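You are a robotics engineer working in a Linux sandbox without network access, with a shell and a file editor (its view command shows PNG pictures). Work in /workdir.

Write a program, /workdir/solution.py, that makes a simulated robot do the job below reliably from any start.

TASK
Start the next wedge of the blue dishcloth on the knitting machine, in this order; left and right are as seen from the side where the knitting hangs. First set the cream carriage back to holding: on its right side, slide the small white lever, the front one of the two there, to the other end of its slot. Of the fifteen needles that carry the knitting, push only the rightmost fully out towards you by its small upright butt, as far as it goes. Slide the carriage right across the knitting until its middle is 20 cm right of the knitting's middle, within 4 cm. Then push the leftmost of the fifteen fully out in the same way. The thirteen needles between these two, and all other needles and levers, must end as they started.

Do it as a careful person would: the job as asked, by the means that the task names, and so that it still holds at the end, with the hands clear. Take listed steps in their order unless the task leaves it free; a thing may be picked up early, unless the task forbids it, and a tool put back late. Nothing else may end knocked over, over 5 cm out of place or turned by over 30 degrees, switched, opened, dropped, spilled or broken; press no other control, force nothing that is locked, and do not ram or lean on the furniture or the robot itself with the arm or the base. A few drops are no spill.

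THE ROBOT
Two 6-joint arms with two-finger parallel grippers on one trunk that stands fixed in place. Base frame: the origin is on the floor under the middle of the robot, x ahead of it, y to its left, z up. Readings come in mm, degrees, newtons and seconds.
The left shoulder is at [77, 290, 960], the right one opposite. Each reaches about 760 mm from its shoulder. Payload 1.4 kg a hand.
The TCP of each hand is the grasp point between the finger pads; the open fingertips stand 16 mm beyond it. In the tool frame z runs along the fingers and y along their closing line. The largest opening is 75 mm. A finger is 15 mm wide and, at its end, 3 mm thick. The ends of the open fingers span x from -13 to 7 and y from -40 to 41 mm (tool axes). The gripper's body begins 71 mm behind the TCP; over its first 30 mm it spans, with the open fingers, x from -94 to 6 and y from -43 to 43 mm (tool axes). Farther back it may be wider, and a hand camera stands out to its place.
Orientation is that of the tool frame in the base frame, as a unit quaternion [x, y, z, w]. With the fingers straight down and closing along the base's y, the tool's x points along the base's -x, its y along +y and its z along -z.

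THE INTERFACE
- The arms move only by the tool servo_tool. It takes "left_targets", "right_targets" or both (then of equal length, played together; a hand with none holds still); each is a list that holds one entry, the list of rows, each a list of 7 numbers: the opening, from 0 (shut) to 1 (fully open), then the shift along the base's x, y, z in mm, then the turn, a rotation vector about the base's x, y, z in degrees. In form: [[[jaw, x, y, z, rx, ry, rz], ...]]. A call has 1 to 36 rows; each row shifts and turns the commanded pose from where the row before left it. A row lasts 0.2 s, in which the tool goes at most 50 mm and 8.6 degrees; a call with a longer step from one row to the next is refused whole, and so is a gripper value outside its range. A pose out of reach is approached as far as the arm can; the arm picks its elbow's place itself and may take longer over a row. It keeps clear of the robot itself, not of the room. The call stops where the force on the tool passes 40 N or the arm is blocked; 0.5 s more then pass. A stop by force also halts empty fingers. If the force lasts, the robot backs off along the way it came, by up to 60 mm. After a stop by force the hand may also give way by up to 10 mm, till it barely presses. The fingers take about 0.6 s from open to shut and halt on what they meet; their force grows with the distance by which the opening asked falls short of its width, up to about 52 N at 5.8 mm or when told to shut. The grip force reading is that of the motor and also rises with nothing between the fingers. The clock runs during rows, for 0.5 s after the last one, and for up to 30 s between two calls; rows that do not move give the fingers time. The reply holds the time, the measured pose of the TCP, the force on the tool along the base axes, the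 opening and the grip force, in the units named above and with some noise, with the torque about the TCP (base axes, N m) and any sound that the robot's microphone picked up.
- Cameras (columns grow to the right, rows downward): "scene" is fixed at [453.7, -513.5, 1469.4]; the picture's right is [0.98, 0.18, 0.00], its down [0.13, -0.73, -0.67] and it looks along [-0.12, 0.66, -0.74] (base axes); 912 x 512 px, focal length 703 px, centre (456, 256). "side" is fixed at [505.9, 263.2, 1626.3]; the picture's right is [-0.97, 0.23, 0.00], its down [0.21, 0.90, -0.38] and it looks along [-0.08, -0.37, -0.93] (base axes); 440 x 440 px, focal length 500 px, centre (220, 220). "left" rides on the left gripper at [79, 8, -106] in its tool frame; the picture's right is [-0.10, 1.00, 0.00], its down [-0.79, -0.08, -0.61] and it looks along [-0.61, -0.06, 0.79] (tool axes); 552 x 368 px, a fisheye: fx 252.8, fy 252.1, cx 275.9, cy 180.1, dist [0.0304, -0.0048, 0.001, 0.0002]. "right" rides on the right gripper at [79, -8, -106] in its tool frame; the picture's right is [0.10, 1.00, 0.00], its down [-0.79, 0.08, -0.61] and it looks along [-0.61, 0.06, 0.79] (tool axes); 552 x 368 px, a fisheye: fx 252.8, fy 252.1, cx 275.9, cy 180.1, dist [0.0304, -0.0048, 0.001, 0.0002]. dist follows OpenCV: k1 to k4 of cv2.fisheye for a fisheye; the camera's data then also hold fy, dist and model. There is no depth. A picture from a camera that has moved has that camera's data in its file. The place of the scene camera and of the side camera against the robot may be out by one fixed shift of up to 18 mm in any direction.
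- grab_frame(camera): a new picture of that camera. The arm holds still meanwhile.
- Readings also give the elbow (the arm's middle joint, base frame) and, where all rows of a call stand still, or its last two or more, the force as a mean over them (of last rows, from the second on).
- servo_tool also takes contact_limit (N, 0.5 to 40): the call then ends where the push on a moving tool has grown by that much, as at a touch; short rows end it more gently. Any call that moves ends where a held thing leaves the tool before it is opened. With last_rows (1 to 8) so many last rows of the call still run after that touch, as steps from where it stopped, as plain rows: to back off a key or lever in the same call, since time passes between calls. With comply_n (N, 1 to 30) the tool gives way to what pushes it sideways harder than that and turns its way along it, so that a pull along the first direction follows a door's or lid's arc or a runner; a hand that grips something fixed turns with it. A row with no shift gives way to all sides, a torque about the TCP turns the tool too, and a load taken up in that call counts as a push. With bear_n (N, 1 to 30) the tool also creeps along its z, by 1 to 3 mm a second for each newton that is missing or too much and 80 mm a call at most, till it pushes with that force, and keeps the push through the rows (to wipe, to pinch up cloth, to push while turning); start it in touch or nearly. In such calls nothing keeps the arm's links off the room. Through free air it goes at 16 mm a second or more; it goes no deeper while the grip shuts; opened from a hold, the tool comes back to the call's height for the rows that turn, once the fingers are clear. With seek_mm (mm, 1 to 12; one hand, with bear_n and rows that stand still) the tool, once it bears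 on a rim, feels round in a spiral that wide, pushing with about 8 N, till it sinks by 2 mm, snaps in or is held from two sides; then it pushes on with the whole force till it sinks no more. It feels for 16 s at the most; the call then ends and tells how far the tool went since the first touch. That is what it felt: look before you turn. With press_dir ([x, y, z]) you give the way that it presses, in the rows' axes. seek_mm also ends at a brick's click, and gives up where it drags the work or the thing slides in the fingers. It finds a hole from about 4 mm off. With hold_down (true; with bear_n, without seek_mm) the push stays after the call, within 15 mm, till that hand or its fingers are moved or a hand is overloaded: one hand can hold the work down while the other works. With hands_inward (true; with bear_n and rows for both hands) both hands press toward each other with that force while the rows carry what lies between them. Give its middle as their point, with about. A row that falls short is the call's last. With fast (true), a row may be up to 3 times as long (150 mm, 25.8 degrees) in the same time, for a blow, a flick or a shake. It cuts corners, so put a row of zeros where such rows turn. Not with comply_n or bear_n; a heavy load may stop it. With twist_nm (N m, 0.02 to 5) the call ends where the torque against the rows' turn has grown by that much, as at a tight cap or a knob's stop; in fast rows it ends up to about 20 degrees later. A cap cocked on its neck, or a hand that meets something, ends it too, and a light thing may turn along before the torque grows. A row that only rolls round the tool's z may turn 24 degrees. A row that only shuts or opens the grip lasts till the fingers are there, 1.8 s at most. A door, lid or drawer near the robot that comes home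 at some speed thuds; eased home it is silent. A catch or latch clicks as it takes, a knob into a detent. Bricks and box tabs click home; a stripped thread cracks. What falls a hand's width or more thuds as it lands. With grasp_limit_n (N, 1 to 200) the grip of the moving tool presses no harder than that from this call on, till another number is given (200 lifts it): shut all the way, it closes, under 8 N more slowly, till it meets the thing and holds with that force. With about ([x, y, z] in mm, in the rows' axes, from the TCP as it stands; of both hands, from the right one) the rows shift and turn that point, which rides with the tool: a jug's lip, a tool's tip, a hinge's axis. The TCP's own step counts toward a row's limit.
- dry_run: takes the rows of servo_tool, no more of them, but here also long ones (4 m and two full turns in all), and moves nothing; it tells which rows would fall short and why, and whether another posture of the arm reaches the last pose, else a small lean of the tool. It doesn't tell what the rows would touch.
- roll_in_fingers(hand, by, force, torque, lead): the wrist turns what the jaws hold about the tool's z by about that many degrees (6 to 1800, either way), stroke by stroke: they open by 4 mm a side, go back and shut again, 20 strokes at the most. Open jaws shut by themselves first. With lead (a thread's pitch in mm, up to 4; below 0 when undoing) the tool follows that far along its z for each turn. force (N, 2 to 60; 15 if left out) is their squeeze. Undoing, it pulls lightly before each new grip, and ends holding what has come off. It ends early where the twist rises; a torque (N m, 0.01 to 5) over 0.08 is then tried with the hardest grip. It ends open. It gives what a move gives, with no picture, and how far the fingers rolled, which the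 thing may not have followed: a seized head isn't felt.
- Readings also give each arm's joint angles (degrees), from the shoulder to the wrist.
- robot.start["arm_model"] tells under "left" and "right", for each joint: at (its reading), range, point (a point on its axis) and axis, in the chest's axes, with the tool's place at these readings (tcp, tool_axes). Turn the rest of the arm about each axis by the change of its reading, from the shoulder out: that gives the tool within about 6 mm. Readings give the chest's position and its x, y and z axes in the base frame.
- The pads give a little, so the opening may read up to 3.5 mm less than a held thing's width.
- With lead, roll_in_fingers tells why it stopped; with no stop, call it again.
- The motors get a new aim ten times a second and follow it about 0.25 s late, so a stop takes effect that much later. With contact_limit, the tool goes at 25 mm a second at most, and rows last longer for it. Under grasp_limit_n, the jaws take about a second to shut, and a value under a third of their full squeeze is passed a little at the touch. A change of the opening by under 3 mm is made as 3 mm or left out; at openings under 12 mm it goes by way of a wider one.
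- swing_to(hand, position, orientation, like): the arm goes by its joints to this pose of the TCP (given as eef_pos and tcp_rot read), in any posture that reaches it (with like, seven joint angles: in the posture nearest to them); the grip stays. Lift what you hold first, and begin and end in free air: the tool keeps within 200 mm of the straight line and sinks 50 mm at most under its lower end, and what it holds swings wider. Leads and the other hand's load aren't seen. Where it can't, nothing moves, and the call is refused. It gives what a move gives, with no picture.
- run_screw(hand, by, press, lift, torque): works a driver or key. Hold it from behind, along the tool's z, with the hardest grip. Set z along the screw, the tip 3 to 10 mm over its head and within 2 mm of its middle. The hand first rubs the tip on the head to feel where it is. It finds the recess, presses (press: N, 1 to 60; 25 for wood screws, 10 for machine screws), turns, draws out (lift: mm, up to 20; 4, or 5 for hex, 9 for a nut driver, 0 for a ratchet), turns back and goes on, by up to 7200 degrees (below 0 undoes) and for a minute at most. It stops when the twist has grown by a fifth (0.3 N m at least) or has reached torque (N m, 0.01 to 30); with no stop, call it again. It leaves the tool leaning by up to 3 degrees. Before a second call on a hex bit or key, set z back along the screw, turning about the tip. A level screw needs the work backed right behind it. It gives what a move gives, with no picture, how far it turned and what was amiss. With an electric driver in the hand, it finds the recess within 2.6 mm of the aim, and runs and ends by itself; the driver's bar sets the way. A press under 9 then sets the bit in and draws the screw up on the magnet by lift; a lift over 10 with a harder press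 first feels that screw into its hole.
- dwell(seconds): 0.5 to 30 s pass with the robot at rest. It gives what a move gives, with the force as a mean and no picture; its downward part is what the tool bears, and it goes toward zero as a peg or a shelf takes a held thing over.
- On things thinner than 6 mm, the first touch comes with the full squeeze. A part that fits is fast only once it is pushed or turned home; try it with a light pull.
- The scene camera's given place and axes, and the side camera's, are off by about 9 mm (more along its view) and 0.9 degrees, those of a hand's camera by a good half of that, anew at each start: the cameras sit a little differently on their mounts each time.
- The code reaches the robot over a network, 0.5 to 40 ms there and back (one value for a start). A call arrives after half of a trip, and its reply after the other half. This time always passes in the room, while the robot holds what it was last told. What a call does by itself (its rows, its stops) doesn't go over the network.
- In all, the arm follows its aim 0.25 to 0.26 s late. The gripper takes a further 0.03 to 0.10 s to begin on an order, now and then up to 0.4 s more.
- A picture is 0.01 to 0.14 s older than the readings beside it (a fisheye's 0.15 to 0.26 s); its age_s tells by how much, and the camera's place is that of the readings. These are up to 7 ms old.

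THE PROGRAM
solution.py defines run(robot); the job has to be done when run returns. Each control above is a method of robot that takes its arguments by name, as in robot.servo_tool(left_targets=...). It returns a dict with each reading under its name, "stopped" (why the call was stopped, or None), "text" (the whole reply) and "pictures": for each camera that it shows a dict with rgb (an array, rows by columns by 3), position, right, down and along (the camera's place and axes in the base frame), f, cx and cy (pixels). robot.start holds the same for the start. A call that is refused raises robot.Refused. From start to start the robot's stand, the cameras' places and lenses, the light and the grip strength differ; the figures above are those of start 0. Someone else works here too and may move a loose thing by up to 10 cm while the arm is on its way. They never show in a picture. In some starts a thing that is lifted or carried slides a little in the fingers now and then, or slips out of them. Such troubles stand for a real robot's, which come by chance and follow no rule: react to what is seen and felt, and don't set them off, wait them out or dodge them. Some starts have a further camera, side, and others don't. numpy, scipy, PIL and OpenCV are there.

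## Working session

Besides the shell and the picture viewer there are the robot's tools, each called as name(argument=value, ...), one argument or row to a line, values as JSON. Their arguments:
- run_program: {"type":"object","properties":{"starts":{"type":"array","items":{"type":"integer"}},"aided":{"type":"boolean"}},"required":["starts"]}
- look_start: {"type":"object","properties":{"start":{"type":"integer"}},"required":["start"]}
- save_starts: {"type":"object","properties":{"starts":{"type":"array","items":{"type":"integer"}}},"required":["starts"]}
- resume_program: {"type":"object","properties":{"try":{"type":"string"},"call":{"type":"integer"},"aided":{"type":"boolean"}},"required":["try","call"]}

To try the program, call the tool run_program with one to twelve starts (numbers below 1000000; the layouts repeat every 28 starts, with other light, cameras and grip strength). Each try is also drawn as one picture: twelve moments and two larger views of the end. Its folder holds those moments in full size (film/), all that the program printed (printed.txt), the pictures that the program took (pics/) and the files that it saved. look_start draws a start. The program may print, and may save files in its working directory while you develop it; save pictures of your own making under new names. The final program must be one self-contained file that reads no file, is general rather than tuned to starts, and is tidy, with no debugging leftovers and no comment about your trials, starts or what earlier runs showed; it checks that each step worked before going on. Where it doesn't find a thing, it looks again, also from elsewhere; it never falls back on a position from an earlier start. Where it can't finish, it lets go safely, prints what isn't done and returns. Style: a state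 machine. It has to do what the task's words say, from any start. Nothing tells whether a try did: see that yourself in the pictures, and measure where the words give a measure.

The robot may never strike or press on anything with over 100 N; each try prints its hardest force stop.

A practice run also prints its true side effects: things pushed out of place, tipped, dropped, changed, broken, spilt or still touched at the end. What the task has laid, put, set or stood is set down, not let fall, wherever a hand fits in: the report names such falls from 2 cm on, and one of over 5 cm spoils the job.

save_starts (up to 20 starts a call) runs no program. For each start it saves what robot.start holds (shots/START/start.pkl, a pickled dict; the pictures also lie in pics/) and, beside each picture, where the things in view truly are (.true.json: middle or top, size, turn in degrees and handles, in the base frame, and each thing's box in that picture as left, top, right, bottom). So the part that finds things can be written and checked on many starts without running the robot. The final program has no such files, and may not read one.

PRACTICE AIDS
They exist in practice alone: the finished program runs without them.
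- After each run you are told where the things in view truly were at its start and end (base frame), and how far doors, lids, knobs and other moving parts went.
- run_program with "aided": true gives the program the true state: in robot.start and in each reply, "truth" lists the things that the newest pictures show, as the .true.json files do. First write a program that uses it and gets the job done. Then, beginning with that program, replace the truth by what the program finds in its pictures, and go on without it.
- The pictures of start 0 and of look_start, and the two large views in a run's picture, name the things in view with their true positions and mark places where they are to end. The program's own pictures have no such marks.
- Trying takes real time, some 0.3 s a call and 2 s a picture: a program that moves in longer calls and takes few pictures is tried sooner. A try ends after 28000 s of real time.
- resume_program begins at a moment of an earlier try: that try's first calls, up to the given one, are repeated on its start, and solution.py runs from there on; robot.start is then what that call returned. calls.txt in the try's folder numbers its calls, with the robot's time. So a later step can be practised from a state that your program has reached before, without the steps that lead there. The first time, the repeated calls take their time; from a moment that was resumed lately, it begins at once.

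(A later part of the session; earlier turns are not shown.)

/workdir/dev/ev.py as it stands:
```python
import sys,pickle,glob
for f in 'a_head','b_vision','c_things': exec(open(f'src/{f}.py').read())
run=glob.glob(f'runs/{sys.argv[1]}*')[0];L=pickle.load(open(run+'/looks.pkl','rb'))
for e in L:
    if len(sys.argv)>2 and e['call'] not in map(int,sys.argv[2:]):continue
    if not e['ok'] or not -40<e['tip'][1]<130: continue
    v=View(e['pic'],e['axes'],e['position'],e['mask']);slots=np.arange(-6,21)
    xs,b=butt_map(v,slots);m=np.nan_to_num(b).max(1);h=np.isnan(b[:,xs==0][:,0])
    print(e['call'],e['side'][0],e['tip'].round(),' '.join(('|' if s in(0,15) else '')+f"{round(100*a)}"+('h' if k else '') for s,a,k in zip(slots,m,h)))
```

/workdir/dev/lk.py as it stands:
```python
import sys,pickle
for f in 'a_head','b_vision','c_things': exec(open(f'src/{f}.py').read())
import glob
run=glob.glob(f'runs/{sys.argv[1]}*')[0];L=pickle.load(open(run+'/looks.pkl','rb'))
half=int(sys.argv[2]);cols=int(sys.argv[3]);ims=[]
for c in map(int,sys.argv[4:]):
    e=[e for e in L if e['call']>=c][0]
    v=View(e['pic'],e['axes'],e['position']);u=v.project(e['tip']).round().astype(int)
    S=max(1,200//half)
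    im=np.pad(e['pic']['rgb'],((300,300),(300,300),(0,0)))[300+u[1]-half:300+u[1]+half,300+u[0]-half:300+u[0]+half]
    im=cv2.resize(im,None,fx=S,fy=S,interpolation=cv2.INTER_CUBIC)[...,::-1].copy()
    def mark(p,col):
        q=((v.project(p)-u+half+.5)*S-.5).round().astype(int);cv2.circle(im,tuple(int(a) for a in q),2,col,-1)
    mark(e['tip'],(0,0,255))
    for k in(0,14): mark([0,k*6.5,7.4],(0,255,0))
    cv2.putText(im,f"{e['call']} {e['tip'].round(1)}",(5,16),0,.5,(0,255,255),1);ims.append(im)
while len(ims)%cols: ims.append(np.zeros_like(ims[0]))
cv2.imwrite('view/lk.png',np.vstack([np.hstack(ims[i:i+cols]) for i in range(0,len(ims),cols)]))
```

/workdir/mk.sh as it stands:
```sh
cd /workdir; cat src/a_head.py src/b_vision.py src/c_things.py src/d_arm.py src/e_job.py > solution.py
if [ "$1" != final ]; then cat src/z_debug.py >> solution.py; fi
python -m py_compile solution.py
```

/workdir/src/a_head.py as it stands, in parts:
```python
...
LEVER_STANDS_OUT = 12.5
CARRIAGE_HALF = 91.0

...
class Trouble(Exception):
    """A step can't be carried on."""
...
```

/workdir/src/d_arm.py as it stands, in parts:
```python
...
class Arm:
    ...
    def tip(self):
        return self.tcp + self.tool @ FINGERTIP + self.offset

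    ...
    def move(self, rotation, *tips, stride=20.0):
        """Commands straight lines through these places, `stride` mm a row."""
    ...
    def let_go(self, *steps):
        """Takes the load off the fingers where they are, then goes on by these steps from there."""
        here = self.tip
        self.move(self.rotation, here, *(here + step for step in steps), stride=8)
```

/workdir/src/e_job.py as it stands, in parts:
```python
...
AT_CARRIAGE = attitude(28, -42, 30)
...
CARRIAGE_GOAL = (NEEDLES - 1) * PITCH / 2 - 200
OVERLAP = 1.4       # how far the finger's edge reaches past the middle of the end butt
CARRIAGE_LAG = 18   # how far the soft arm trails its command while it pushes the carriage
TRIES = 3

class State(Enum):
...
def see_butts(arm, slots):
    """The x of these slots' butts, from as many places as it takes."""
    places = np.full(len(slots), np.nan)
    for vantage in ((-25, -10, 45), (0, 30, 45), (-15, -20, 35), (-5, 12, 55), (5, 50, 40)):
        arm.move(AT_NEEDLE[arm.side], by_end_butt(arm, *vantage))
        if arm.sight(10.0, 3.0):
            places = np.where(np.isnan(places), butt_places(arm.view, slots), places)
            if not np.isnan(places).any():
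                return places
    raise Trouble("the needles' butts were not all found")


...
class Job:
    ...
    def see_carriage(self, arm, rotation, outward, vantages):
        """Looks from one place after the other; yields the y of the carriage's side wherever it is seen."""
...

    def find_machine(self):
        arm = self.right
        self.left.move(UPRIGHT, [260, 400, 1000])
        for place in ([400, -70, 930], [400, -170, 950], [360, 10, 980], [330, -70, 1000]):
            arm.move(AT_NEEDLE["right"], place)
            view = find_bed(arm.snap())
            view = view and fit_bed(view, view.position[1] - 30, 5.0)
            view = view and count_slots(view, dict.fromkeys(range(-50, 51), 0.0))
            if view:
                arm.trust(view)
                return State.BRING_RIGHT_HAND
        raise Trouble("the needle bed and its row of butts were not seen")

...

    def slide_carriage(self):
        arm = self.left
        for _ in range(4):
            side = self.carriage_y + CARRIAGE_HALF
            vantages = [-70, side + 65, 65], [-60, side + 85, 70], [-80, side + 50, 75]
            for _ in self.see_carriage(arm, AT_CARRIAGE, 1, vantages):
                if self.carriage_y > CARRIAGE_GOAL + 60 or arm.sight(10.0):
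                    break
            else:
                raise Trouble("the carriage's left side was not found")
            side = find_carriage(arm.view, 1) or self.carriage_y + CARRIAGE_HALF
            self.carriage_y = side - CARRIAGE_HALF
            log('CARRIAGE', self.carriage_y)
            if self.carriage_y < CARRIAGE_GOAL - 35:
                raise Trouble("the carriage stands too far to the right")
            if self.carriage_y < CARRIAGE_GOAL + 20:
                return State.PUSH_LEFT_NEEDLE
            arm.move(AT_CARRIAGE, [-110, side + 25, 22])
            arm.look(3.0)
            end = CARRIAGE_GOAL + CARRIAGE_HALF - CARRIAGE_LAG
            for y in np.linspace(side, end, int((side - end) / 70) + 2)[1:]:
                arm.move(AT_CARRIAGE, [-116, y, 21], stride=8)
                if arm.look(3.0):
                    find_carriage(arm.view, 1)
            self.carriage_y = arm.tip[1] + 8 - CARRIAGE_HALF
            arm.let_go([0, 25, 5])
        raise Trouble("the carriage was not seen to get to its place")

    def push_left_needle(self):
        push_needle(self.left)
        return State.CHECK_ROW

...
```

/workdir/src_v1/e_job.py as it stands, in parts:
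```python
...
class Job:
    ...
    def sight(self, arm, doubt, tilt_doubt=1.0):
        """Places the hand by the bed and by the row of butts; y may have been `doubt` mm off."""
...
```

```bash
cd /workdir; python dev/ev.py 012_start4; echo; python dev/ev.py 012_start5 | grep " l "; python dev/lk.py 012_start4 130 3 92 95 98 100 118 122
```

```text
6 r [-38. -24.  61.] 1 0 -3 -3 -6 -5 |24 28 26 25 24 29 31 28 27 23 31 35 0h 0h 0h |0h 0h 0h 0h 0h 0h
8 r [-25. -13.  52.] 6 7 -1 -2 -4 -5 |11 18 21 20 16 19 20 21 27 27 33 30 27h 0h 0h |0h 0h 0h 0h 0h 0h
11 r [-27. -11.  50.] 3h 2h 0 -3 -4 -5 |19 20 27 24 22 20 22 27 29 25 36 33 30 0h 0h |0h 0h 0h 0h 0h 0h
13 r [-40. -22.  59.] 2 0 -4 -5 -3 -5 |28 29 28 28 27 28 28 29 26 22 35 28 0h 0h 0h |0h 0h 0h 0h 0h 0h
15 r [-24. -12.  45.] 4h 8h 1 -2 -4 -4 |15 19 22 22 21 17 18 23 29 27 34 35 33 30 0h |0h 0h 0h 0h 0h 0h
17 r [-78.  58.  78.] 0h 8h 4h 3h 3h 1h |23 32 34 19 17 20 21 24 23 21 25 24 26 23 23 |-7 -5 -4 -1 1 0
19 r [-75. 120.  80.] 0h 0h 0h 0h 0h 0h |0h 0h 0h 0h 3h 8h 15h 32 19 27 26 13 18 15 20 |0 3 4 5 -8 -7
21 r [-76. 130.  52.] 0h 0h 0h 0h 0h 0h |0h 0h 0h 0h 0h 0h 0h 0h 0h 1h 4h 2h 2h 0h 0h |0h 0h 1h 6h 1h 0h
33 r [-22.  -7.  48.] 3 7 1 0 -3 -4 |8 12 15 18 23 25 15 20 22 28 36 36 32 28 28 |0h 0h 0h 0h 0h 0h
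35 r [ 0. 30. 47.] 5 7 8 7 4 4 |22 22 26 25 24 18 24 20 21 21 28 32 29 26 18 |-5 -8 0 0 0h 0h
38 r [ 6.  1. 24.] 3 8 2 3 3 3 |21 22 19 17 21 21 19 13 17 18 33 34 35 33 0h |0h 0h 0h 0h 0h 0h
41 r [ 7.  1. 17.] 2 6 3 3 4 3 |21 20 18 17 21 22 20 14 17 23 33 35 35 33 0h |0h 0h 0h 0h 0h 0h
44 r [8. 2. 6.] 2h 7h 1h 2 2 3 |19 21 17 18 17 14 17 23 28 27 29 27 37 31 0h |0h 0h 0h 0h 0h 0h
46 r [8. 2. 5.] 1h 7h 2h 3h 2 3 |17 20 17 18 12 9 19 21 28 18 27 36 36 32 0h |0h 0h 0h 0h 0h 0h
48 r [-4.  2.  5.] 4h 8h 3h 3h 3h 3h |21h 23 29 27 29 28 29 29 26 29 39 39 33 30 27 |0h 0h 0h 0h 0h 0h
50 r [-46.  -1.   5.] 0 2 3 4 3 3 |3 25 25 24 23 22 26 24 27 23 33 32 29 27 25 |0 0 0h 0h 0h 0h
53 r [-24.  -7.  48.] 5h 7h 2h 0 -1 -3 |18 18 17 23 21 22 14 16 24 31 35 35 33 31 28 |0h 0h 0h 0h 0h 0h
89 l [-68.   1.  55.] 2 1 2 -3 0 -7 |-4 39 22 18 15 5 3 10 24 20 20 26 27 17 28h |0h 0h 0h 0h 0h 0h
90 l [-68.  -6.  55.] 1 4 -2 0 -7 -3 |39 22 17 15 6 -2 6 23 21 19 24 31 17 29h 0h |0h 0h 0h 0h 0h 0h
92 l [-26. 112.  50.] 0h 0h 0h 0h 0h 0h |0h 0h 0h 26 23 24 25 25 22 17 22 25 23 26 14 |9 10 -6 -2 0 2
95 l [10. 87. 21.] 0h 0h 0h 0h 0h 0h |0h 0h 23 16 17 16 19 28 26 25 23 27 26 22 26 |19 5 4 4 2 6
98 l [-26.  98.  44.] 0h 0h 0h 0h 0h 0h |0h 0 23 25 29 29 23 19 21 28 28 26 19 11 20 |4 0 2 2h 4h 12h
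100 l [ 3. 58. 45.] 0h 0h 0h 0 0 -12 |25 28 28 28 21 24 23 22 22 17 26 32 36 35 28 |4 4 4 3 8 2
103 l [ 8. 91. 24.] 0h 0h 0h 0h 0h 0h |0h 0h 27 22 13 12 16 24 28 22 31 32 31 27 24 |3 5 6 4 8 5
106 l [ 8. 89. 16.] 0h 0h 0h 0h 0h 0h |0h 0h 28 19 23 21 21 18 24 21 32 31 31 33 26 |4 5 4 3 8 3
109 l [ 8. 89.  5.] 0h 0h 0h 0h 0h 0h |0h 0h 24 16 26 30 30 27 19 14 15 25 30 34 26 |4 4 3 3h 10h 3h
111 l [ 5. 90.  5.] 0h 0h 0h 0h 0h 0h |0h 23h 24 23 21 17 14 22 19 14 8 11 12 23 27h |4h 4h 4h 2h 4h 5h
113 l [-7. 91.  5.] 0h 0h 0h 0h 0h 0h |0h 27 23 25 27 28 29 32 29 26 25 27 24 25 19h |4h 4h 2h 0h 6h 6h
115 l [-51.  93.   5.] 0h 0h 0h 0h 2 1 |0 23 22 23 22 22 25 20 24 17 17 25 24 22 25 |3 2 4 3 1 0
118 l [-25. 104.  48.] 0h 0h 0h 0h 0h 0h |0h 0h 26 24 24 27 29 24 18 16 29 29 24 12 9 |24 -5 -1 1 2 5
120 l [ 4. 57. 48.] 0h 0h 0h 0 0 -11 |25 28 27 25 23 23 23 23 24 21 25 25 23 26 22 |10 5 5 4 8 3
122 l [-25.  99.  49.] 0h 0h 0h 0h 0h 0h |0h 26 23 23 24 26 23 15 16 24 25 26 17 13 23 |-4 -1 0 3 4 9
124 l [ 5. 64. 49.] 0h 0h 0h 0h 0 0 |23 28 27 27 24 24 25 25 22 20 31 28 25 23 22 |9 4 6 5 9 3

93 l [-67.   4.  74.] 6 3 2 0 -2 28 |23 24 21 22 22 16 18 17 21 33 34 33 32 20h 0h |0h 0h 0h 0h 0h 0h
94 l [-67.  11.  74.] 6 7 3 2 1 -2 |28 25 24 22 22 24 19 16 17 20 34 34 33 32 19h |0h 0h 0h 0h 0h 0h
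96 l [-21. 101.  45.] 0h 0h 0h 0h 0h 0h |0h 23h 27 23 24 29 31 28 23 30 41 33 26 18 13 |-10 -2 0 3 6 6
98 l [ 3. 64. 43.] 0h 0h 0h 0 0 0 |26 29 29 28 26 26 25 23 24 20 28 31 22 36 37 |8 3 7 3 5 5
101 l [ 8. 92. 22.] 0h 0h 0h 0h 0h 0h |0h 0h 26 23 19 21 25 26 29 25 36 31 31 35 32 |2 5 7 8 6 4
104 l [ 8. 91. 17.] 0h 0h 0h 0h 0h 0h |0h 0h 26 22 24 25 27 26 29 24 34 34 29 30 26 |3 6 8 8 12 3
107 l [ 7. 89.  5.] 0h 0h 0h 0h 0h 0h |0h 20h 25 20 27 32 32 32 24 16 16 19 27 29 32 |7 7 6h 2h 8h 0h
109 l [ 7. 89.  5.] 0h 0h 0h 0h 0h 0h |0h 22h 25 21 26 28 27 30 27 15 13 14 20 28 27 |7 7 6h 4h 7h 0h
111 l [-4. 89.  5.] 0h 0h 0h 0h 0h 0h |0h 25 21 26 32 32 32 33 33 28 29 26 24 20 28h |6h 5h 4h 3h 5h 2h
113 l [-45.  90.   8.] 0h 0h 0h 0h 2 0 |0 22 24 25 24 26 26 28 26 20 30 17 23 18 7 |2 6 7 5 0 0h
116 l [-25.  99.  45.] 0h 0h 0h 0h 0h 0h |0h 25 21 24 28 30 31 27 25 32 38 31 18 17 26 |-8 -4 0 3h 8h 8h
118 l [-24. 101.  46.] 0h 0h 0h 0h 0h 0h |0h 23 23 23 24 27 26 28 22 29 31 26 27 18 28 |-11 -4 -1 2 5h 3h
120 l [ 2. 62. 47.] 0h 0h 0h 0 0 -16 |25 29 30 27 25 27 25 26 25 24 27 33 28 28 28 |11 5 6 4 9 5
```

View /workdir/view/lk.png

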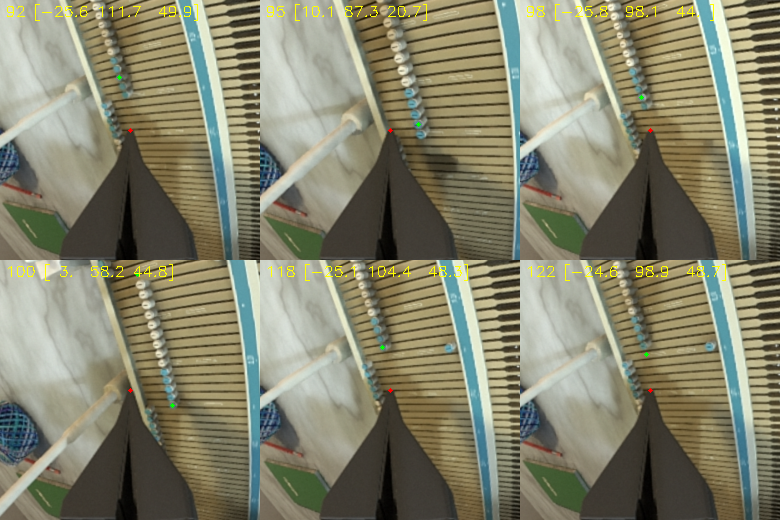

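```bash
cd /workdir; python - <<'E'
p='/workdir/src/e_job.py';s=open(p).read()
old=s[s.index("    def slide_carriage(self):"):s.index("    def push_left_needle(self):")]
new='''    def slide_carriage(self):
        arm = self.left
        for _ in range(8):
            side = self.see_left_side()
            way = self.carriage_y - CARRIAGE_GOAL
            if way < -35:
                raise Trouble("the carriage stands too far to the right")
            if way < 20:
                return State.PUSH_LEFT_NEEDLE
            stretch = way / np.ceil(way / LONGEST_PUSH)
            arm.move(AT_CARRIAGE, [-110, side + 25, PUSH_HEIGHT + 1])
            arm.move(AT_CARRIAGE, [-112, side + 5, PUSH_HEIGHT], [-118, side - stretch - PUSH_LAG, PUSH_HEIGHT], stride=8)
            if arm.tip[2] < CARRIAGE_EDGE_Z:
                self.carriage_y = arm.tip[1] - CARRIAGE_HALF
                arm.let_go([0, 25, 5])
            else:
                arm.let_go([0, 0, 10], [0, side + 25 - arm.tip[1], 10])
        raise Trouble("the carriage was not seen to get to its place")

'''
s=s.replace(old,new)
s=s.replace('''    def find_machine(self):''','''    def see_left_side(self):
        """The y of the carriage's left side; near the goal it is measured against the row of butts."""
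        arm, side = self.left, self.carriage_y + CARRIAGE_HALF
        vantages = [-70, side + 65, 65], [-60, side + 85, 70], [-80, side + 50, 75], [-80, side - 10, 100]
        for side in self.see_carriage(arm, AT_CARRIAGE, 1, vantages):
            before = arm.tip[1]
            if self.carriage_y > CARRIAGE_GOAL + 50 or arm.sight(10.0):
                self.carriage_y += arm.tip[1] - before
                return self.carriage_y + CARRIAGE_HALF
        raise Trouble("the carriage's left side was not found")

    def find_machine(self):''')
s=s.replace('''CARRIAGE_LAG = 18   # how far the soft arm trails its command while it pushes the carriage
''','''LONGEST_PUSH = 155  # over a longer way the readings lose the height of the fingertip
PUSH_HEIGHT = 20    # well under the carriage's round top edge
PUSH_LAG = 12       # how far the soft arm trails its command while it pushes the carriage
''')
s=s.replace("((-25, -10, 45), (0, 30, 45), (-15, -20, 35), (-5, 12, 55), (5, 50, 40))","((0, 30, 45), (5, 50, 40), (-25, -10, 45), (-5, 12, 55), (-15, -20, 35))")
open(p,'w').write(s)
p='/workdir/src/a_head.py';s=open(p).read()
s=s.replace("CARRIAGE_HALF = 91.0","CARRIAGE_HALF, CARRIAGE_EDGE_Z = 91.0, 31.0");open(p,'w').write(s)
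E
sh mk.sh
```

```text
(no output)
```

run_program(
  starts=[6,7,8,10,11,13],
)

```text
start 6: the program ran to its end; ended at 182 s after 115 calls; force stops 0; side effects: none; picture: runs/013_start6/film.png
truly, at the start (base frame, mm): right hold lever middle [574.0, 147.0, 805.0], slid to 13.0 (shut 0.0, open 13.0); first left needle middle [583.0, -47.0, 795.0], slid to 22.2 (shut 0.0, open 70.0); carriage middle [544.0, 226.0, 813.0], slid to -276.0 (shut -440.0, open 440.0); fifteenth left needle middle [583.0, 44.0, 795.0], slid to 22.5 (shut 0.0, open 70.0); stitch dial middle [551.0, 226.0, 834.0], turned to 120.0 degrees (shut 0.0, open 240.0); carriage handle middle [587.0, 226.0, 861.0], turned to 0.0 degrees (shut 0.0, open 80.0); knitting middle [507.0, -2.0, 756.0], its own corners [[499.0, 25.0, 718.0], [508.0, -53.0, 745.0], [508.0, -50.0, 781.0], [508.0, 46.0, 781.0]], 20% lying open; cast-on comb middle [506.0, -30.0, 720.0], turned -90.0 degrees; right slip lever middle [613.0, 127.0, 816.0], slid to 0.0 (shut 0.0, open 13.0); fourth left needle middle [583.0, -27.0, 795.0], slid to 22.2 (shut 0.0, open 70.0); tenth right needle middle [606.0, -112.0, 795.0], slid to 0.0 (shut 0.0, open 70.0); ninth right needle middle [606.0, -105.0, 795.0], slid to 0.0 (shut 0.0, open 70.0); eleventh right needle middle [606.0, -118.0, 795.0], slid to 0.0 (shut 0.0, open 70.0); eighth right needle middle [606.0, -99.0, 795.0], slid to 0.0 (shut 0.0, open 70.0); twelfth right needle middle [606.0, -125.0, 795.0], slid to 0.0 (shut 0.0, open 70.0); seventh right needle middle [606.0, -92.0, 795.0], slid to 0.0 (shut 0.0, open 70.0)
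truly, at the end (base frame, mm): right hold lever middle [587.0, -270.0, 805.0], slid to 0.0 (shut 0.0, open 13.0); first left needle middle [536.0, -47.0, 795.0], slid to 69.4 (shut 0.0, open 70.0); carriage middle [544.0, -191.0, 813.0], slid to 141.0 (shut -440.0, open 440.0); fifteenth left needle middle [536.0, 44.0, 795.0], slid to 69.5 (shut 0.0, open 70.0); fifteenth left needle latch middle [471.0, 44.0, 790.0], turned to 16.2 degrees (shut 14.0, open 172.0); eleventh left needle latch middle [518.0, 18.0, 790.0], turned to 17.0 degrees (shut 14.0, open 172.0); tenth left needle latch middle [518.0, 12.0, 790.0], turned to 16.9 degrees (shut 14.0, open 172.0); ninth left needle latch middle [518.0, 5.0, 790.0], turned to 16.4 degrees (shut 14.0, open 172.0); eighth left needle latch middle [518.0, -1.0, 790.0], turned to 16.9 degrees (shut 14.0, open 172.0); seventh left needle latch middle [518.0, -8.0, 790.0], turned to 17.0 degrees (shut 14.0, open 172.0); sixth left needle latch middle [518.0, -14.0, 790.0], turned to 14.6 degrees (shut 14.0, open 172.0); fifth left needle latch middle [518.0, -21.0, 790.0], turned to 16.4 degrees (shut 14.0, open 172.0); first left needle latch middle [480.0, -47.0, 790.0], turned to 169.6 degrees (shut 14.0, open 172.0); fourth left needle latch middle [518.0, -27.0, 790.0], turned to 16.4 degrees (shut 14.0, open 172.0); knitting middle [507.0, -2.0, 756.0], its own corners [[499.0, 25.0, 718.0], [508.0, -53.0, 745.0], [508.0, -50.0, 781.0], [508.0, 46.0, 781.0]], 20% lying open; third left needle latch middle [518.0, -34.0, 790.0], turned to 16.4 degrees (shut 14.0, open 172.0)
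truly, parts that move: right hold lever slides from 0 (shut) to 13 (open) mm: 13 at the start, -0 to 13 on the way, 0 at the end; first left needle slides from 0 (shut) to 70 (open) mm: 22.2 at the start, 22.2 to 69.5 on the way, 69.4 at the end; carriage slides from -440 (shut) to 440 (open) mm: -276 at the start, -276.1 to 141 on the way, 141 at the end; fifteenth left needle slides from 0 (shut) to 70 (open) mm: 22.5 at the start, 22.1 to 69.5 on the way, 69.5 at the end; stitch dial turns from 0 (shut) to 240 (open) degrees: 120 at the start, 120 to 120 on the way, 120 at the end; carriage handle turns from 0 (shut) to 80 (open) degrees: 0 at the start, 0 to 0 on the way, 0 at the end; right slip lever slides from 0 (shut) to 13 (open) mm: 0 at the start, 0 to 0 on the way, 0 at the end; fourth left needle slides from 0 (shut) to 70 (open) mm: 22.2 at the start, 22.1 to 22.2 on the way, 22.1 at the end
The next wedge is started.

start 7: the program ran to its end; ended at 162 s after 99 calls; force stops 3, the hardest at 40 N; side effects: none; picture: runs/013_start7/film.png
truly, at the start (base frame, mm): right hold lever middle [524.0, 197.0, 805.0], slid to 13.0 (shut 0.0, open 13.0); first left needle middle [533.0, 3.0, 795.0], slid to 22.2 (shut 0.0, open 70.0); carriage middle [494.0, 276.0, 813.0], slid to -276.0 (shut -440.0, open 440.0); fifteenth left needle middle [533.0, 94.0, 795.0], slid to 22.5 (shut 0.0, open 70.0); stitch dial middle [501.0, 276.0, 834.0], turned to 120.0 degrees (shut 0.0, open 240.0); carriage handle middle [537.0, 276.0, 861.0], turned to 0.0 degrees (shut 0.0, open 80.0); right slip lever middle [563.0, 177.0, 816.0], slid to 0.0 (shut 0.0, open 13.0); twenty-eighth left needle middle [556.0, 179.0, 795.0], slid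 to 0.0 (shut 0.0, open 70.0); twenty-seventh left needle middle [556.0, 172.0, 795.0], slid to 0.0 (shut 0.0, open 70.0); twenty-sixth left needle middle [556.0, 166.0, 795.0], slid to 0.0 (shut 0.0, open 70.0); twenty-fifth left needle middle [556.0, 159.0, 795.0], slid to 0.0 (shut 0.0, open 70.0); twenty-fourth left needle middle [556.0, 153.0, 795.0], slid to 0.0 (shut 0.0, open 70.0); twenty-third left needle middle [556.0, 146.0, 795.0], slid to 0.0 (shut 0.0, open 70.0); twenty-second left needle middle [556.0, 140.0, 795.0], slid to 0.0 (shut 0.0, open 70.0); twenty-first left needle middle [556.0, 133.0, 795.0], slid to 0.0 (shut 0.0, open 70.0); fourteenth left needle middle [533.0, 88.0, 795.0], slid to 22.2 (shut 0.0, open 70.0)
truly, at the end (base frame, mm): right hold lever middle [537.0, -219.0, 805.0], slid to 0.0 (shut 0.0, open 13.0); first left needle middle [486.0, 3.0, 795.0], slid to 69.5 (shut 0.0, open 70.0); carriage middle [494.0, -140.0, 813.0], slid to 140.4 (shut -440.0, open 440.0); fifteenth left needle middle [533.0, 94.0, 795.0], slid to 22.1 (shut 0.0, open 70.0); knitting middle [457.0, 48.0, 756.0], its own corners [[449.0, 75.0, 718.0], [458.0, -3.0, 745.0], [458.0, 0.0, 781.0], [458.0, 96.0, 781.0]], 20% lying open; twelfth left needle middle [533.0, 75.0, 795.0], slid to 22.2 (shut 0.0, open 70.0); eleventh left needle middle [533.0, 68.0, 795.0], slid to 22.2 (shut 0.0, open 70.0); thirteenth left needle middle [533.0, 81.0, 795.0], slid to 22.2 (shut 0.0, open 70.0); tenth left needle middle [533.0, 62.0, 795.0], slid to 22.1 (shut 0.0, open 70.0); fourteenth left needle middle [533.0, 88.0, 795.0], slid to 22.2 (shut 0.0, open 70.0); ninth left needle middle [533.0, 55.0, 795.0], slid to 22.3 (shut 0.0, open 70.0); eighth left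 needle middle [533.0, 49.0, 795.0], slid to 22.1 (shut 0.0, open 70.0); seventh left needle middle [533.0, 42.0, 795.0], slid to 22.1 (shut 0.0, open 70.0); sixth left needle middle [533.0, 36.0, 795.0], slid to 22.1 (shut 0.0, open 70.0); fourth left needle middle [533.0, 23.0, 795.0], slid to 22.1 (shut 0.0, open 70.0); third left needle middle [533.0, 16.0, 795.0], slid to 22.1 (shut 0.0, open 70.0)
truly, parts that move: right hold lever slides from 0 (shut) to 13 (open) mm: 13 at the start, -0 to 13 on the way, 0 at the end; first left needle slides from 0 (shut) to 70 (open) mm: 22.2 at the start, 22.2 to 69.5 on the way, 69.5 at the end; carriage slides from -440 (shut) to 440 (open) mm: -276 at the start, -276.1 to 140.4 on the way, 140.4 at the end; fifteenth left needle slides from 0 (shut) to 70 (open) mm: 22.5 at the start, 22.1 to 22.5 on the way, 22.1 at the end; stitch dial turns from 0 (shut) to 240 (open) degrees: 120 at the start, 120 to 120 on the way, 120 at the end; carriage handle turns from 0 (shut) to 80 (open) degrees: 0 at the start, 0 to 0 on the way, 0 at the end; right slip lever slides from 0 (shut) to 13 (open) mm: 0 at the start, 0 to 0 on the way, 0 at the end; twenty-eighth left needle slides from 0 (shut) to 70 (open) mm: 0 at the start, 0 to 0 on the way, 0 at the end
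Failed to slide the carriage across: the left hand was stopped: stopped in row 12 (left hand): the force on the tool passed its limit at 40 N (the readings are from after the stop); the commanded pose is now the measured one
Failed to slide the carriage across: the left hand was stopped: stopped in row 10 (left hand): the force on the tool passed its limit at 40 N (the readings are from after the stop); the commanded pose is now the measured one
Failed to slide the carriage across: the left hand was stopped: stopped in row 23 (left hand): the force on the tool passed its limit at 40 N (the readings are from after the stop); the commanded pose is now the measured one
Not done: slide the carriage across; push out the leftmost needle; check the row of needles

start 8: the program ran to its end; ended at 169 s after 109 calls; force stops 0; side effects: none; picture: runs/013_start8/film.png
truly, at the start (base frame, mm): right hold lever middle [524.0, 147.0, 805.0], slid to 13.0 (shut 0.0, open 13.0); first left needle middle [533.0, -47.0, 795.0], slid to 22.2 (shut 0.0, open 70.0); carriage middle [494.0, 226.0, 813.0], slid to -276.0 (shut -440.0, open 440.0); fifteenth left needle middle [533.0, 44.0, 795.0], slid to 22.5 (shut 0.0, open 70.0); knitting middle [457.0, -2.0, 756.0], its own corners [[449.0, 25.0, 718.0], [458.0, -53.0, 745.0], [458.0, -50.0, 781.0], [458.0, 46.0, 781.0]], 20% lying open; second left needle middle [533.0, -40.0, 795.0], slid to 22.2 (shut 0.0, open 70.0); third left needle middle [533.0, -34.0, 795.0], slid to 22.2 (shut 0.0, open 70.0); twelfth right needle middle [556.0, -125.0, 795.0], slid to 0.0 (shut 0.0, open 70.0); fourth left needle middle [533.0, -27.0, 795.0], slid to 22.2 (shut 0.0, open 70.0); sixteenth right needle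 middle [556.0, -151.0, 795.0], slid to 0.0 (shut 0.0, open 70.0); fifth left needle middle [533.0, -21.0, 795.0], slid to 22.2 (shut 0.0, open 70.0); sixth left needle middle [533.0, -14.0, 795.0], slid to 22.2 (shut 0.0, open 70.0); cast-on comb middle [456.0, -30.0, 720.0], turned -90.0 degrees; eighth left needle middle [533.0, -1.0, 795.0], slid to 22.2 (shut 0.0, open 70.0); ninth left needle middle [533.0, 5.0, 795.0], slid to 22.2 (shut 0.0, open 70.0); tenth left needle middle [533.0, 12.0, 795.0], slid to 22.2 (shut 0.0, open 70.0)
truly, at the end (base frame, mm): right hold lever middle [537.0, -283.0, 805.0], slid to 0.0 (shut 0.0, open 13.0); first left needle middle [486.0, -47.0, 795.0], slid to 69.5 (shut 0.0, open 70.0); carriage middle [494.0, -204.0, 813.0], slid to 154.4 (shut -440.0, open 440.0); fifteenth left needle middle [486.0, 44.0, 795.0], slid to 69.5 (shut 0.0, open 70.0); fifteenth left needle latch middle [421.0, 44.0, 790.0], turned to 16.2 degrees (shut 14.0, open 172.0); tenth left needle latch middle [468.0, 12.0, 790.0], turned to 17.0 degrees (shut 14.0, open 172.0); ninth left needle latch middle [468.0, 5.0, 790.0], turned to 16.3 degrees (shut 14.0, open 172.0); eighth left needle latch middle [468.0, -1.0, 790.0], turned to 16.9 degrees (shut 14.0, open 172.0); seventh left needle latch middle [468.0, -8.0, 790.0], turned to 17.0 degrees (shut 14.0, open 172.0); sixth left needle latch middle [468.0, -14.0, 790.0], turned to 14.6 degrees (shut 14.0, open 172.0); first left needle latch middle [430.0, -47.0, 790.0], turned to 169.6 degrees (shut 14.0, open 172.0); fifth left needle latch middle [468.0, -21.0, 790.0], turned to 16.4 degrees (shut 14.0, open 172.0); fourth left needle latch middle [468.0, -27.0, 790.0], turned to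 16.4 degrees (shut 14.0, open 172.0); third left needle latch middle [468.0, -34.0, 790.0], turned to 16.9 degrees (shut 14.0, open 172.0); knitting middle [457.0, -2.0, 756.0], its own corners [[449.0, 25.0, 718.0], [458.0, -53.0, 745.0], [458.0, -50.0, 781.0], [458.0, 46.0, 781.0]], 20% lying open; second left needle latch middle [468.0, -40.0, 790.0], turned to 17.1 degrees (shut 14.0, open 172.0)
truly, parts that move: right hold lever slides from 0 (shut) to 13 (open) mm: 13 at the start, -0 to 13 on the way, 0 at the end; first left needle slides from 0 (shut) to 70 (open) mm: 22.2 at the start, 22.2 to 69.5 on the way, 69.5 at the end; carriage slides from -440 (shut) to 440 (open) mm: -276 at the start, -276.2 to 154.4 on the way, 154.4 at the end; fifteenth left needle slides from 0 (shut) to 70 (open) mm: 22.5 at the start, 22.1 to 69.5 on the way, 69.5 at the end; second left needle slides from 0 (shut) to 70 (open) mm: 22.2 at the start, 22.2 to 22.2 on the way, 22.2 at the end; third left needle slides from 0 (shut) to 70 (open) mm: 22.2 at the start, 22.1 to 22.2 on the way, 22.1 at the end; twelfth right needle slides from 0 (shut) to 70 (open) mm: 0 at the start, 0 to 0 on the way, 0 at the end; fourth left needle slides from 0 (shut) to 70 (open) mm: 22.2 at the start, 22.1 to 22.2 on the way, 22.1 at the end
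The next wedge is started.

start 10: the program ran to its end; ended at 167 s after 107 calls; force stops 0; side effects: none; picture: runs/013_start10/film.png
truly, at the start (base frame, mm): right hold lever middle [524.0, 197.0, 805.0], slid to 13.0 (shut 0.0, open 13.0); first left needle middle [533.0, 3.0, 795.0], slid to 22.2 (shut 0.0, open 70.0); carriage middle [494.0, 276.0, 813.0], slid to -276.0 (shut -440.0, open 440.0); fifteenth left needle middle [533.0, 94.0, 795.0], slid to 22.5 (shut 0.0, open 70.0); knitting middle [457.0, 48.0, 756.0], its own corners [[449.0, 75.0, 718.0], [458.0, -3.0, 745.0], [458.0, 0.0, 781.0], [458.0, 96.0, 781.0]], 20% lying open; cast-on comb middle [456.0, 20.0, 720.0], turned -90.0 degrees; second left needle middle [533.0, 10.0, 795.0], slid to 22.2 (shut 0.0, open 70.0); third left needle middle [533.0, 16.0, 795.0], slid to 22.2 (shut 0.0, open 70.0); fourth left needle middle [533.0, 23.0, 795.0], slid to 22.2 (shut 0.0, open 70.0); fifth left needle middle [533.0, 29.0, 795.0], slid to 22.2 (shut 0.0, open 70.0); sixth left needle middle [533.0, 36.0, 795.0], slid to 22.2 (shut 0.0, open 70.0); seventh left needle middle [533.0, 42.0, 795.0], slid to 22.2 (shut 0.0, open 70.0); eighth left needle middle [533.0, 49.0, 795.0], slid to 22.2 (shut 0.0, open 70.0); ninth left needle middle [533.0, 55.0, 795.0], slid to 22.2 (shut 0.0, open 70.0); tenth left needle middle [533.0, 62.0, 795.0], slid to 22.2 (shut 0.0, open 70.0); eleventh left needle middle [533.0, 68.0, 795.0], slid to 22.2 (shut 0.0, open 70.0)
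truly, at the end (base frame, mm): right hold lever middle [537.0, -239.0, 805.0], slid to 0.0 (shut 0.0, open 13.0); first left needle middle [486.0, 3.0, 795.0], slid to 69.5 (shut 0.0, open 70.0); carriage middle [494.0, -160.0, 813.0], slid to 160.0 (shut -440.0, open 440.0); fifteenth left needle middle [486.0, 94.0, 795.0], slid to 69.5 (shut 0.0, open 70.0); fifteenth left needle latch middle [421.0, 94.0, 790.0], turned to 16.2 degrees (shut 14.0, open 172.0); eleventh left needle latch middle [468.0, 68.0, 790.0], turned to 17.0 degrees (shut 14.0, open 172.0); tenth left needle latch middle [468.0, 62.0, 790.0], turned to 17.0 degrees (shut 14.0, open 172.0); ninth left needle latch middle [468.0, 55.0, 790.0], turned to 16.3 degrees (shut 14.0, open 172.0); eighth left needle latch middle [468.0, 49.0, 790.0], turned to 17.0 degrees (shut 14.0, open 172.0); seventh left needle latch middle [468.0, 42.0, 790.0], turned to 17.0 degrees (shut 14.0, open 172.0); sixth left needle latch middle [468.0, 36.0, 790.0], turned to 14.6 degrees (shut 14.0, open 172.0); fifth left needle latch middle [468.0, 29.0, 790.0], turned to 14.0 degrees (shut 14.0, open 172.0); first left needle latch middle [430.0, 3.0, 790.0], turned to 169.6 degrees (shut 14.0, open 172.0); fourth left needle latch middle [468.0, 23.0, 790.0], turned to 16.4 degrees (shut 14.0, open 172.0); third left needle latch middle [468.0, 16.0, 790.0], turned to 16.9 degrees (shut 14.0, open 172.0); knitting middle [457.0, 48.0, 756.0], its own corners [[449.0, 75.0, 718.0], [458.0, -3.0, 745.0], [458.0, 0.0, 781.0], [458.0, 96.0, 781.0]], 20% lying open
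truly, parts that move: right hold lever slides from 0 (shut) to 13 (open) mm: 13 at the start, -0 to 13 on the way, 0 at the end; first left needle slides from 0 (shut) to 70 (open) mm: 22.2 at the start, 22.2 to 69.5 on the way, 69.5 at the end; carriage slides from -440 (shut) to 440 (open) mm: -276 at the start, -276.1 to 160 on the way, 160 at the end; fifteenth left needle slides from 0 (shut) to 70 (open) mm: 22.5 at the start, 22.1 to 69.5 on the way, 69.5 at the end; second left needle slides from 0 (shut) to 70 (open) mm: 22.2 at the start, 22.1 to 22.2 on the way, 22.1 at the end; third left needle slides from 0 (shut) to 70 (open) mm: 22.2 at the start, 22.1 to 22.2 on the way, 22.1 at the end; fourth left needle slides from 0 (shut) to 70 (open) mm: 22.2 at the start, 22.2 to 22.2 on the way, 22.2 at the end; fifth left needle slides from 0 (shut) to 70 (open) mm: 22.2 at the start, 22.2 to 22.2 on the way, 22.2 at the end
The next wedge is started.

start 11: the program ran to its end; ended at 170 s after 110 calls; force stops 0; side effects: none; picture: runs/013_start11/film.png
truly, at the start (base frame, mm): right hold lever middle [524.0, 147.0, 805.0], slid to 13.0 (shut 0.0, open 13.0); first left needle middle [533.0, -47.0, 795.0], slid to 22.2 (shut 0.0, open 70.0); carriage middle [494.0, 226.0, 813.0], slid to -276.0 (shut -440.0, open 440.0); knitting middle [457.0, -2.0, 756.0], its own corners [[449.0, 25.0, 718.0], [458.0, -53.0, 745.0], [458.0, -50.0, 781.0], [458.0, 46.0, 781.0]], 20% lying open; cast-on comb middle [456.0, -30.0, 720.0], turned -90.0 degrees; sixty-eighth left needle middle [556.0, 389.0, 795.0], slid to 0.0 (shut 0.0, open 70.0); ninth right needle middle [556.0, -105.0, 795.0], slid to 0.0 (shut 0.0, open 70.0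); eighth right needle middle [556.0, -99.0, 795.0], slid to 0.0 (shut 0.0, open 70.0); tenth right needle middle [556.0, -112.0, 795.0], slid to 0.0 (shut 0.0, open 70.0); seventh right needle middle [556.0, -92.0, 795.0], slid to 0.0 (shut 0.0, open 70.0); eleventh right needle middle [556.0, -118.0, 795.0], slid to 0.0 (shut 0.0, open 70.0); sixth right needle middle [556.0, -86.0, 795.0], slid to 0.0 (shut 0.0, open 70.0); twelfth right needle middle [556.0, -125.0, 795.0], slid to 0.0 (shut 0.0, open 70.0); fifth right needle middle [556.0, -79.0, 795.0], slid to 0.0 (shut 0.0, open 70.0); thirteenth right needle middle [556.0, -131.0, 795.0], slid to 0.0 (shut 0.0, open 70.0); fourth right needle middle [556.0, -73.0, 795.0], slid to 0.0 (shut 0.0, open 70.0)
truly, at the end (base frame, mm): right hold lever middle [537.0, -281.0, 805.0], slid to 0.0 (shut 0.0, open 13.0); first left needle middle [486.0, -47.0, 795.0], slid to 69.5 (shut 0.0, open 70.0); carriage middle [494.0, -203.0, 813.0], slid to 152.5 (shut -440.0, open 440.0); fifteenth left needle middle [486.0, 44.0, 795.0], slid to 69.5 (shut 0.0, open 70.0); fifteenth left needle latch middle [421.0, 44.0, 790.0], turned to 16.2 degrees (shut 14.0, open 172.0); twelfth left needle latch middle [468.0, 25.0, 790.0], turned to 16.4 degrees (shut 14.0, open 172.0); eleventh left needle latch middle [468.0, 18.0, 790.0], turned to 17.0 degrees (shut 14.0, open 172.0); tenth left needle latch middle [468.0, 12.0, 790.0], turned to 17.0 degrees (shut 14.0, open 172.0); ninth left needle latch middle [468.0, 5.0, 790.0], turned to 16.3 degrees (shut 14.0, open 172.0); eighth left needle latch middle [468.0, -1.0, 790.0], turned to 17.0 degrees (shut 14.0, open 172.0); seventh left needle latch middle [468.0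, -8.0, 790.0], turned to 17.0 degrees (shut 14.0, open 172.0); sixth left needle latch middle [468.0, -14.0, 790.0], turned to 17.0 degrees (shut 14.0, open 172.0); fifth left needle latch middle [468.0, -21.0, 790.0], turned to 16.4 degrees (shut 14.0, open 172.0); first left needle latch middle [430.0, -47.0, 790.0], turned to 169.6 degrees (shut 14.0, open 172.0); fourth left needle latch middle [468.0, -27.0, 790.0], turned to 16.4 degrees (shut 14.0, open 172.0); knitting middle [457.0, -2.0, 756.0], its own corners [[449.0, 25.0, 718.0], [458.0, -53.0, 745.0], [458.0, -50.0, 781.0], [458.0, 46.0, 781.0]], 20% lying open
truly, parts that move: right hold lever slides from 0 (shut) to 13 (open) mm: 13 at the start, -0 to 13 on the way, 0 at the end; first left needle slides from 0 (shut) to 70 (open) mm: 22.2 at the start, 22.2 to 69.5 on the way, 69.5 at the end; carriage slides from -440 (shut) to 440 (open) mm: -276 at the start, -276.2 to 152.5 on the way, 152.5 at the end; sixty-eighth left needle slides from 0 (shut) to 70 (open) mm: 0 at the start, 0 to 0 on the way, 0 at the end; ninth right needle slides from 0 (shut) to 70 (open) mm: 0 at the start, 0 to 0 on the way, 0 at the end; eighth right needle slides from 0 (shut) to 70 (open) mm: 0 at the start, 0 to 0 on the way, 0 at the end; tenth right needle slides from 0 (shut) to 70 (open) mm: 0 at the start, 0 to 0 on the way, 0 at the end; seventh right needle slides from 0 (shut) to 70 (open) mm: 0 at the start, 0 to 0 on the way, 0 at the end
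The next wedge is started.

start 13: the program ran to its end; ended at 166 s after 107 calls; force stops 0; side effects: none; picture: runs/013_start13/film.png
truly, at the start (base frame, mm): right hold lever middle [524.0, 197.0, 805.0], slid to 13.0 (shut 0.0, open 13.0); carriage middle [494.0, 276.0, 813.0], slid to -276.0 (shut -440.0, open 440.0); stitch dial middle [501.0, 276.0, 834.0], turned to 120.0 degrees (shut 0.0, open 240.0); carriage handle middle [537.0, 276.0, 861.0], turned to 0.0 degrees (shut 0.0, open 80.0); right slip lever middle [563.0, 177.0, 816.0], slid to 0.0 (shut 0.0, open 13.0); knitting middle [457.0, 48.0, 756.0], its own corners [[449.0, 75.0, 718.0], [458.0, -3.0, 745.0], [458.0, 0.0, 781.0], [458.0, 96.0, 781.0]], 20% lying open; cast-on comb middle [456.0, 20.0, 720.0], turned -90.0 degrees; eleventh right needle middle [556.0, -68.0, 795.0], slid to 0.0 (shut 0.0, open 70.0); tenth right needle middle [556.0, -62.0, 795.0], slid to 0.0 (shut 0.0, open 70.0); seventeenth right needle middle [556.0, -107.0, 795.0], slid to 0.0 (shut 0.0, open 70.0); twentieth right needle middle [556.0, -127.0, 795.0], slid to 0.0 (shut 0.0, open 70.0); twenty-second right needle middle [556.0, -140.0, 795.0], slid to 0.0 (shut 0.0, open 70.0); yarn over the mast middle [581.0, 85.0, 1200.0]; twenty-third right needle middle [556.0, -146.0, 795.0], slid to 0.0 (shut 0.0, open 70.0); twenty-fifth right needle middle [556.0, -159.0, 795.0], slid to 0.0 (shut 0.0, open 70.0); twenty-seventh right needle middle [556.0, -172.0, 795.0], slid to 0.0 (shut 0.0, open 70.0)
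truly, at the end (base frame, mm): right hold lever middle [537.0, -226.0, 805.0], slid to 0.0 (shut 0.0, open 13.0); first left needle middle [486.0, 3.0, 795.0], slid to 69.5 (shut 0.0, open 70.0); carriage middle [494.0, -148.0, 813.0], slid to 147.8 (shut -440.0, open 440.0); fifteenth left needle middle [486.0, 94.0, 795.0], slid to 69.4 (shut 0.0, open 70.0); fifteenth left needle latch middle [421.0, 94.0, 790.0], turned to 16.2 degrees (shut 14.0, open 172.0); tenth left needle latch middle [468.0, 62.0, 790.0], turned to 16.9 degrees (shut 14.0, open 172.0); ninth left needle latch middle [468.0, 55.0, 790.0], turned to 16.3 degrees (shut 14.0, open 172.0); eighth left needle latch middle [468.0, 49.0, 790.0], turned to 17.0 degrees (shut 14.0, open 172.0); seventh left needle latch middle [468.0, 42.0, 790.0], turned to 15.1 degrees (shut 14.0, open 172.0); sixth left needle latch middle [468.0, 36.0, 790.0], turned to 14.6 degrees (shut 14.0, open 172.0); fifth left needle latch middle [468.0, 29.0, 790.0], turned to 16.4 degrees (shut 14.0, open 172.0); first left needle latch middle [430.0, 3.0, 790.0], turned to 169.6 degrees (shut 14.0, open 172.0); fourth left needle latch middle [468.0, 23.0, 790.0], turned to 16.4 degrees (shut 14.0, open 172.0); knitting middle [457.0, 48.0, 756.0], its own corners [[449.0, 75.0, 718.0], [458.0, -3.0, 745.0], [458.0, 0.0, 781.0], [458.0, 96.0, 781.0]], 20% lying open; fourteenth left needle middle [533.0, 88.0, 795.0], slid to 22.2 (shut 0.0, open 70.0); third left needle latch middle [468.0, 16.0, 790.0], turned to 16.9 degrees (shut 14.0, open 172.0)
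truly, parts that move: right hold lever slides from 0 (shut) to 13 (open) mm: 13 at the start, -0 to 13 on the way, 0 at the end; carriage slides from -440 (shut) to 440 (open) mm: -276 at the start, -276.1 to 147.8 on the way, 147.8 at the end; stitch dial turns from 0 (shut) to 240 (open) degrees: 120 at the start, 120 to 120 on the way, 120 at the end; carriage handle turns from 0 (shut) to 80 (open) degrees: 0 at the start, 0 to 0 on the way, 0 at the end; right slip lever slides from 0 (shut) to 13 (open) mm: 0 at the start, 0 to 0 on the way, 0 at the end; eleventh right needle slides from 0 (shut) to 70 (open) mm: 0 at the start, 0 to 0 on the way, 0 at the end; tenth right needle slides from 0 (shut) to 70 (open) mm: 0 at the start, 0 to 0 on the way, 0 at the end; seventeenth right needle slides from 0 (shut) to 70 (open) mm: 0 at the start, 0 to 0 on the way, 0 at the end
The next wedge is started.
```

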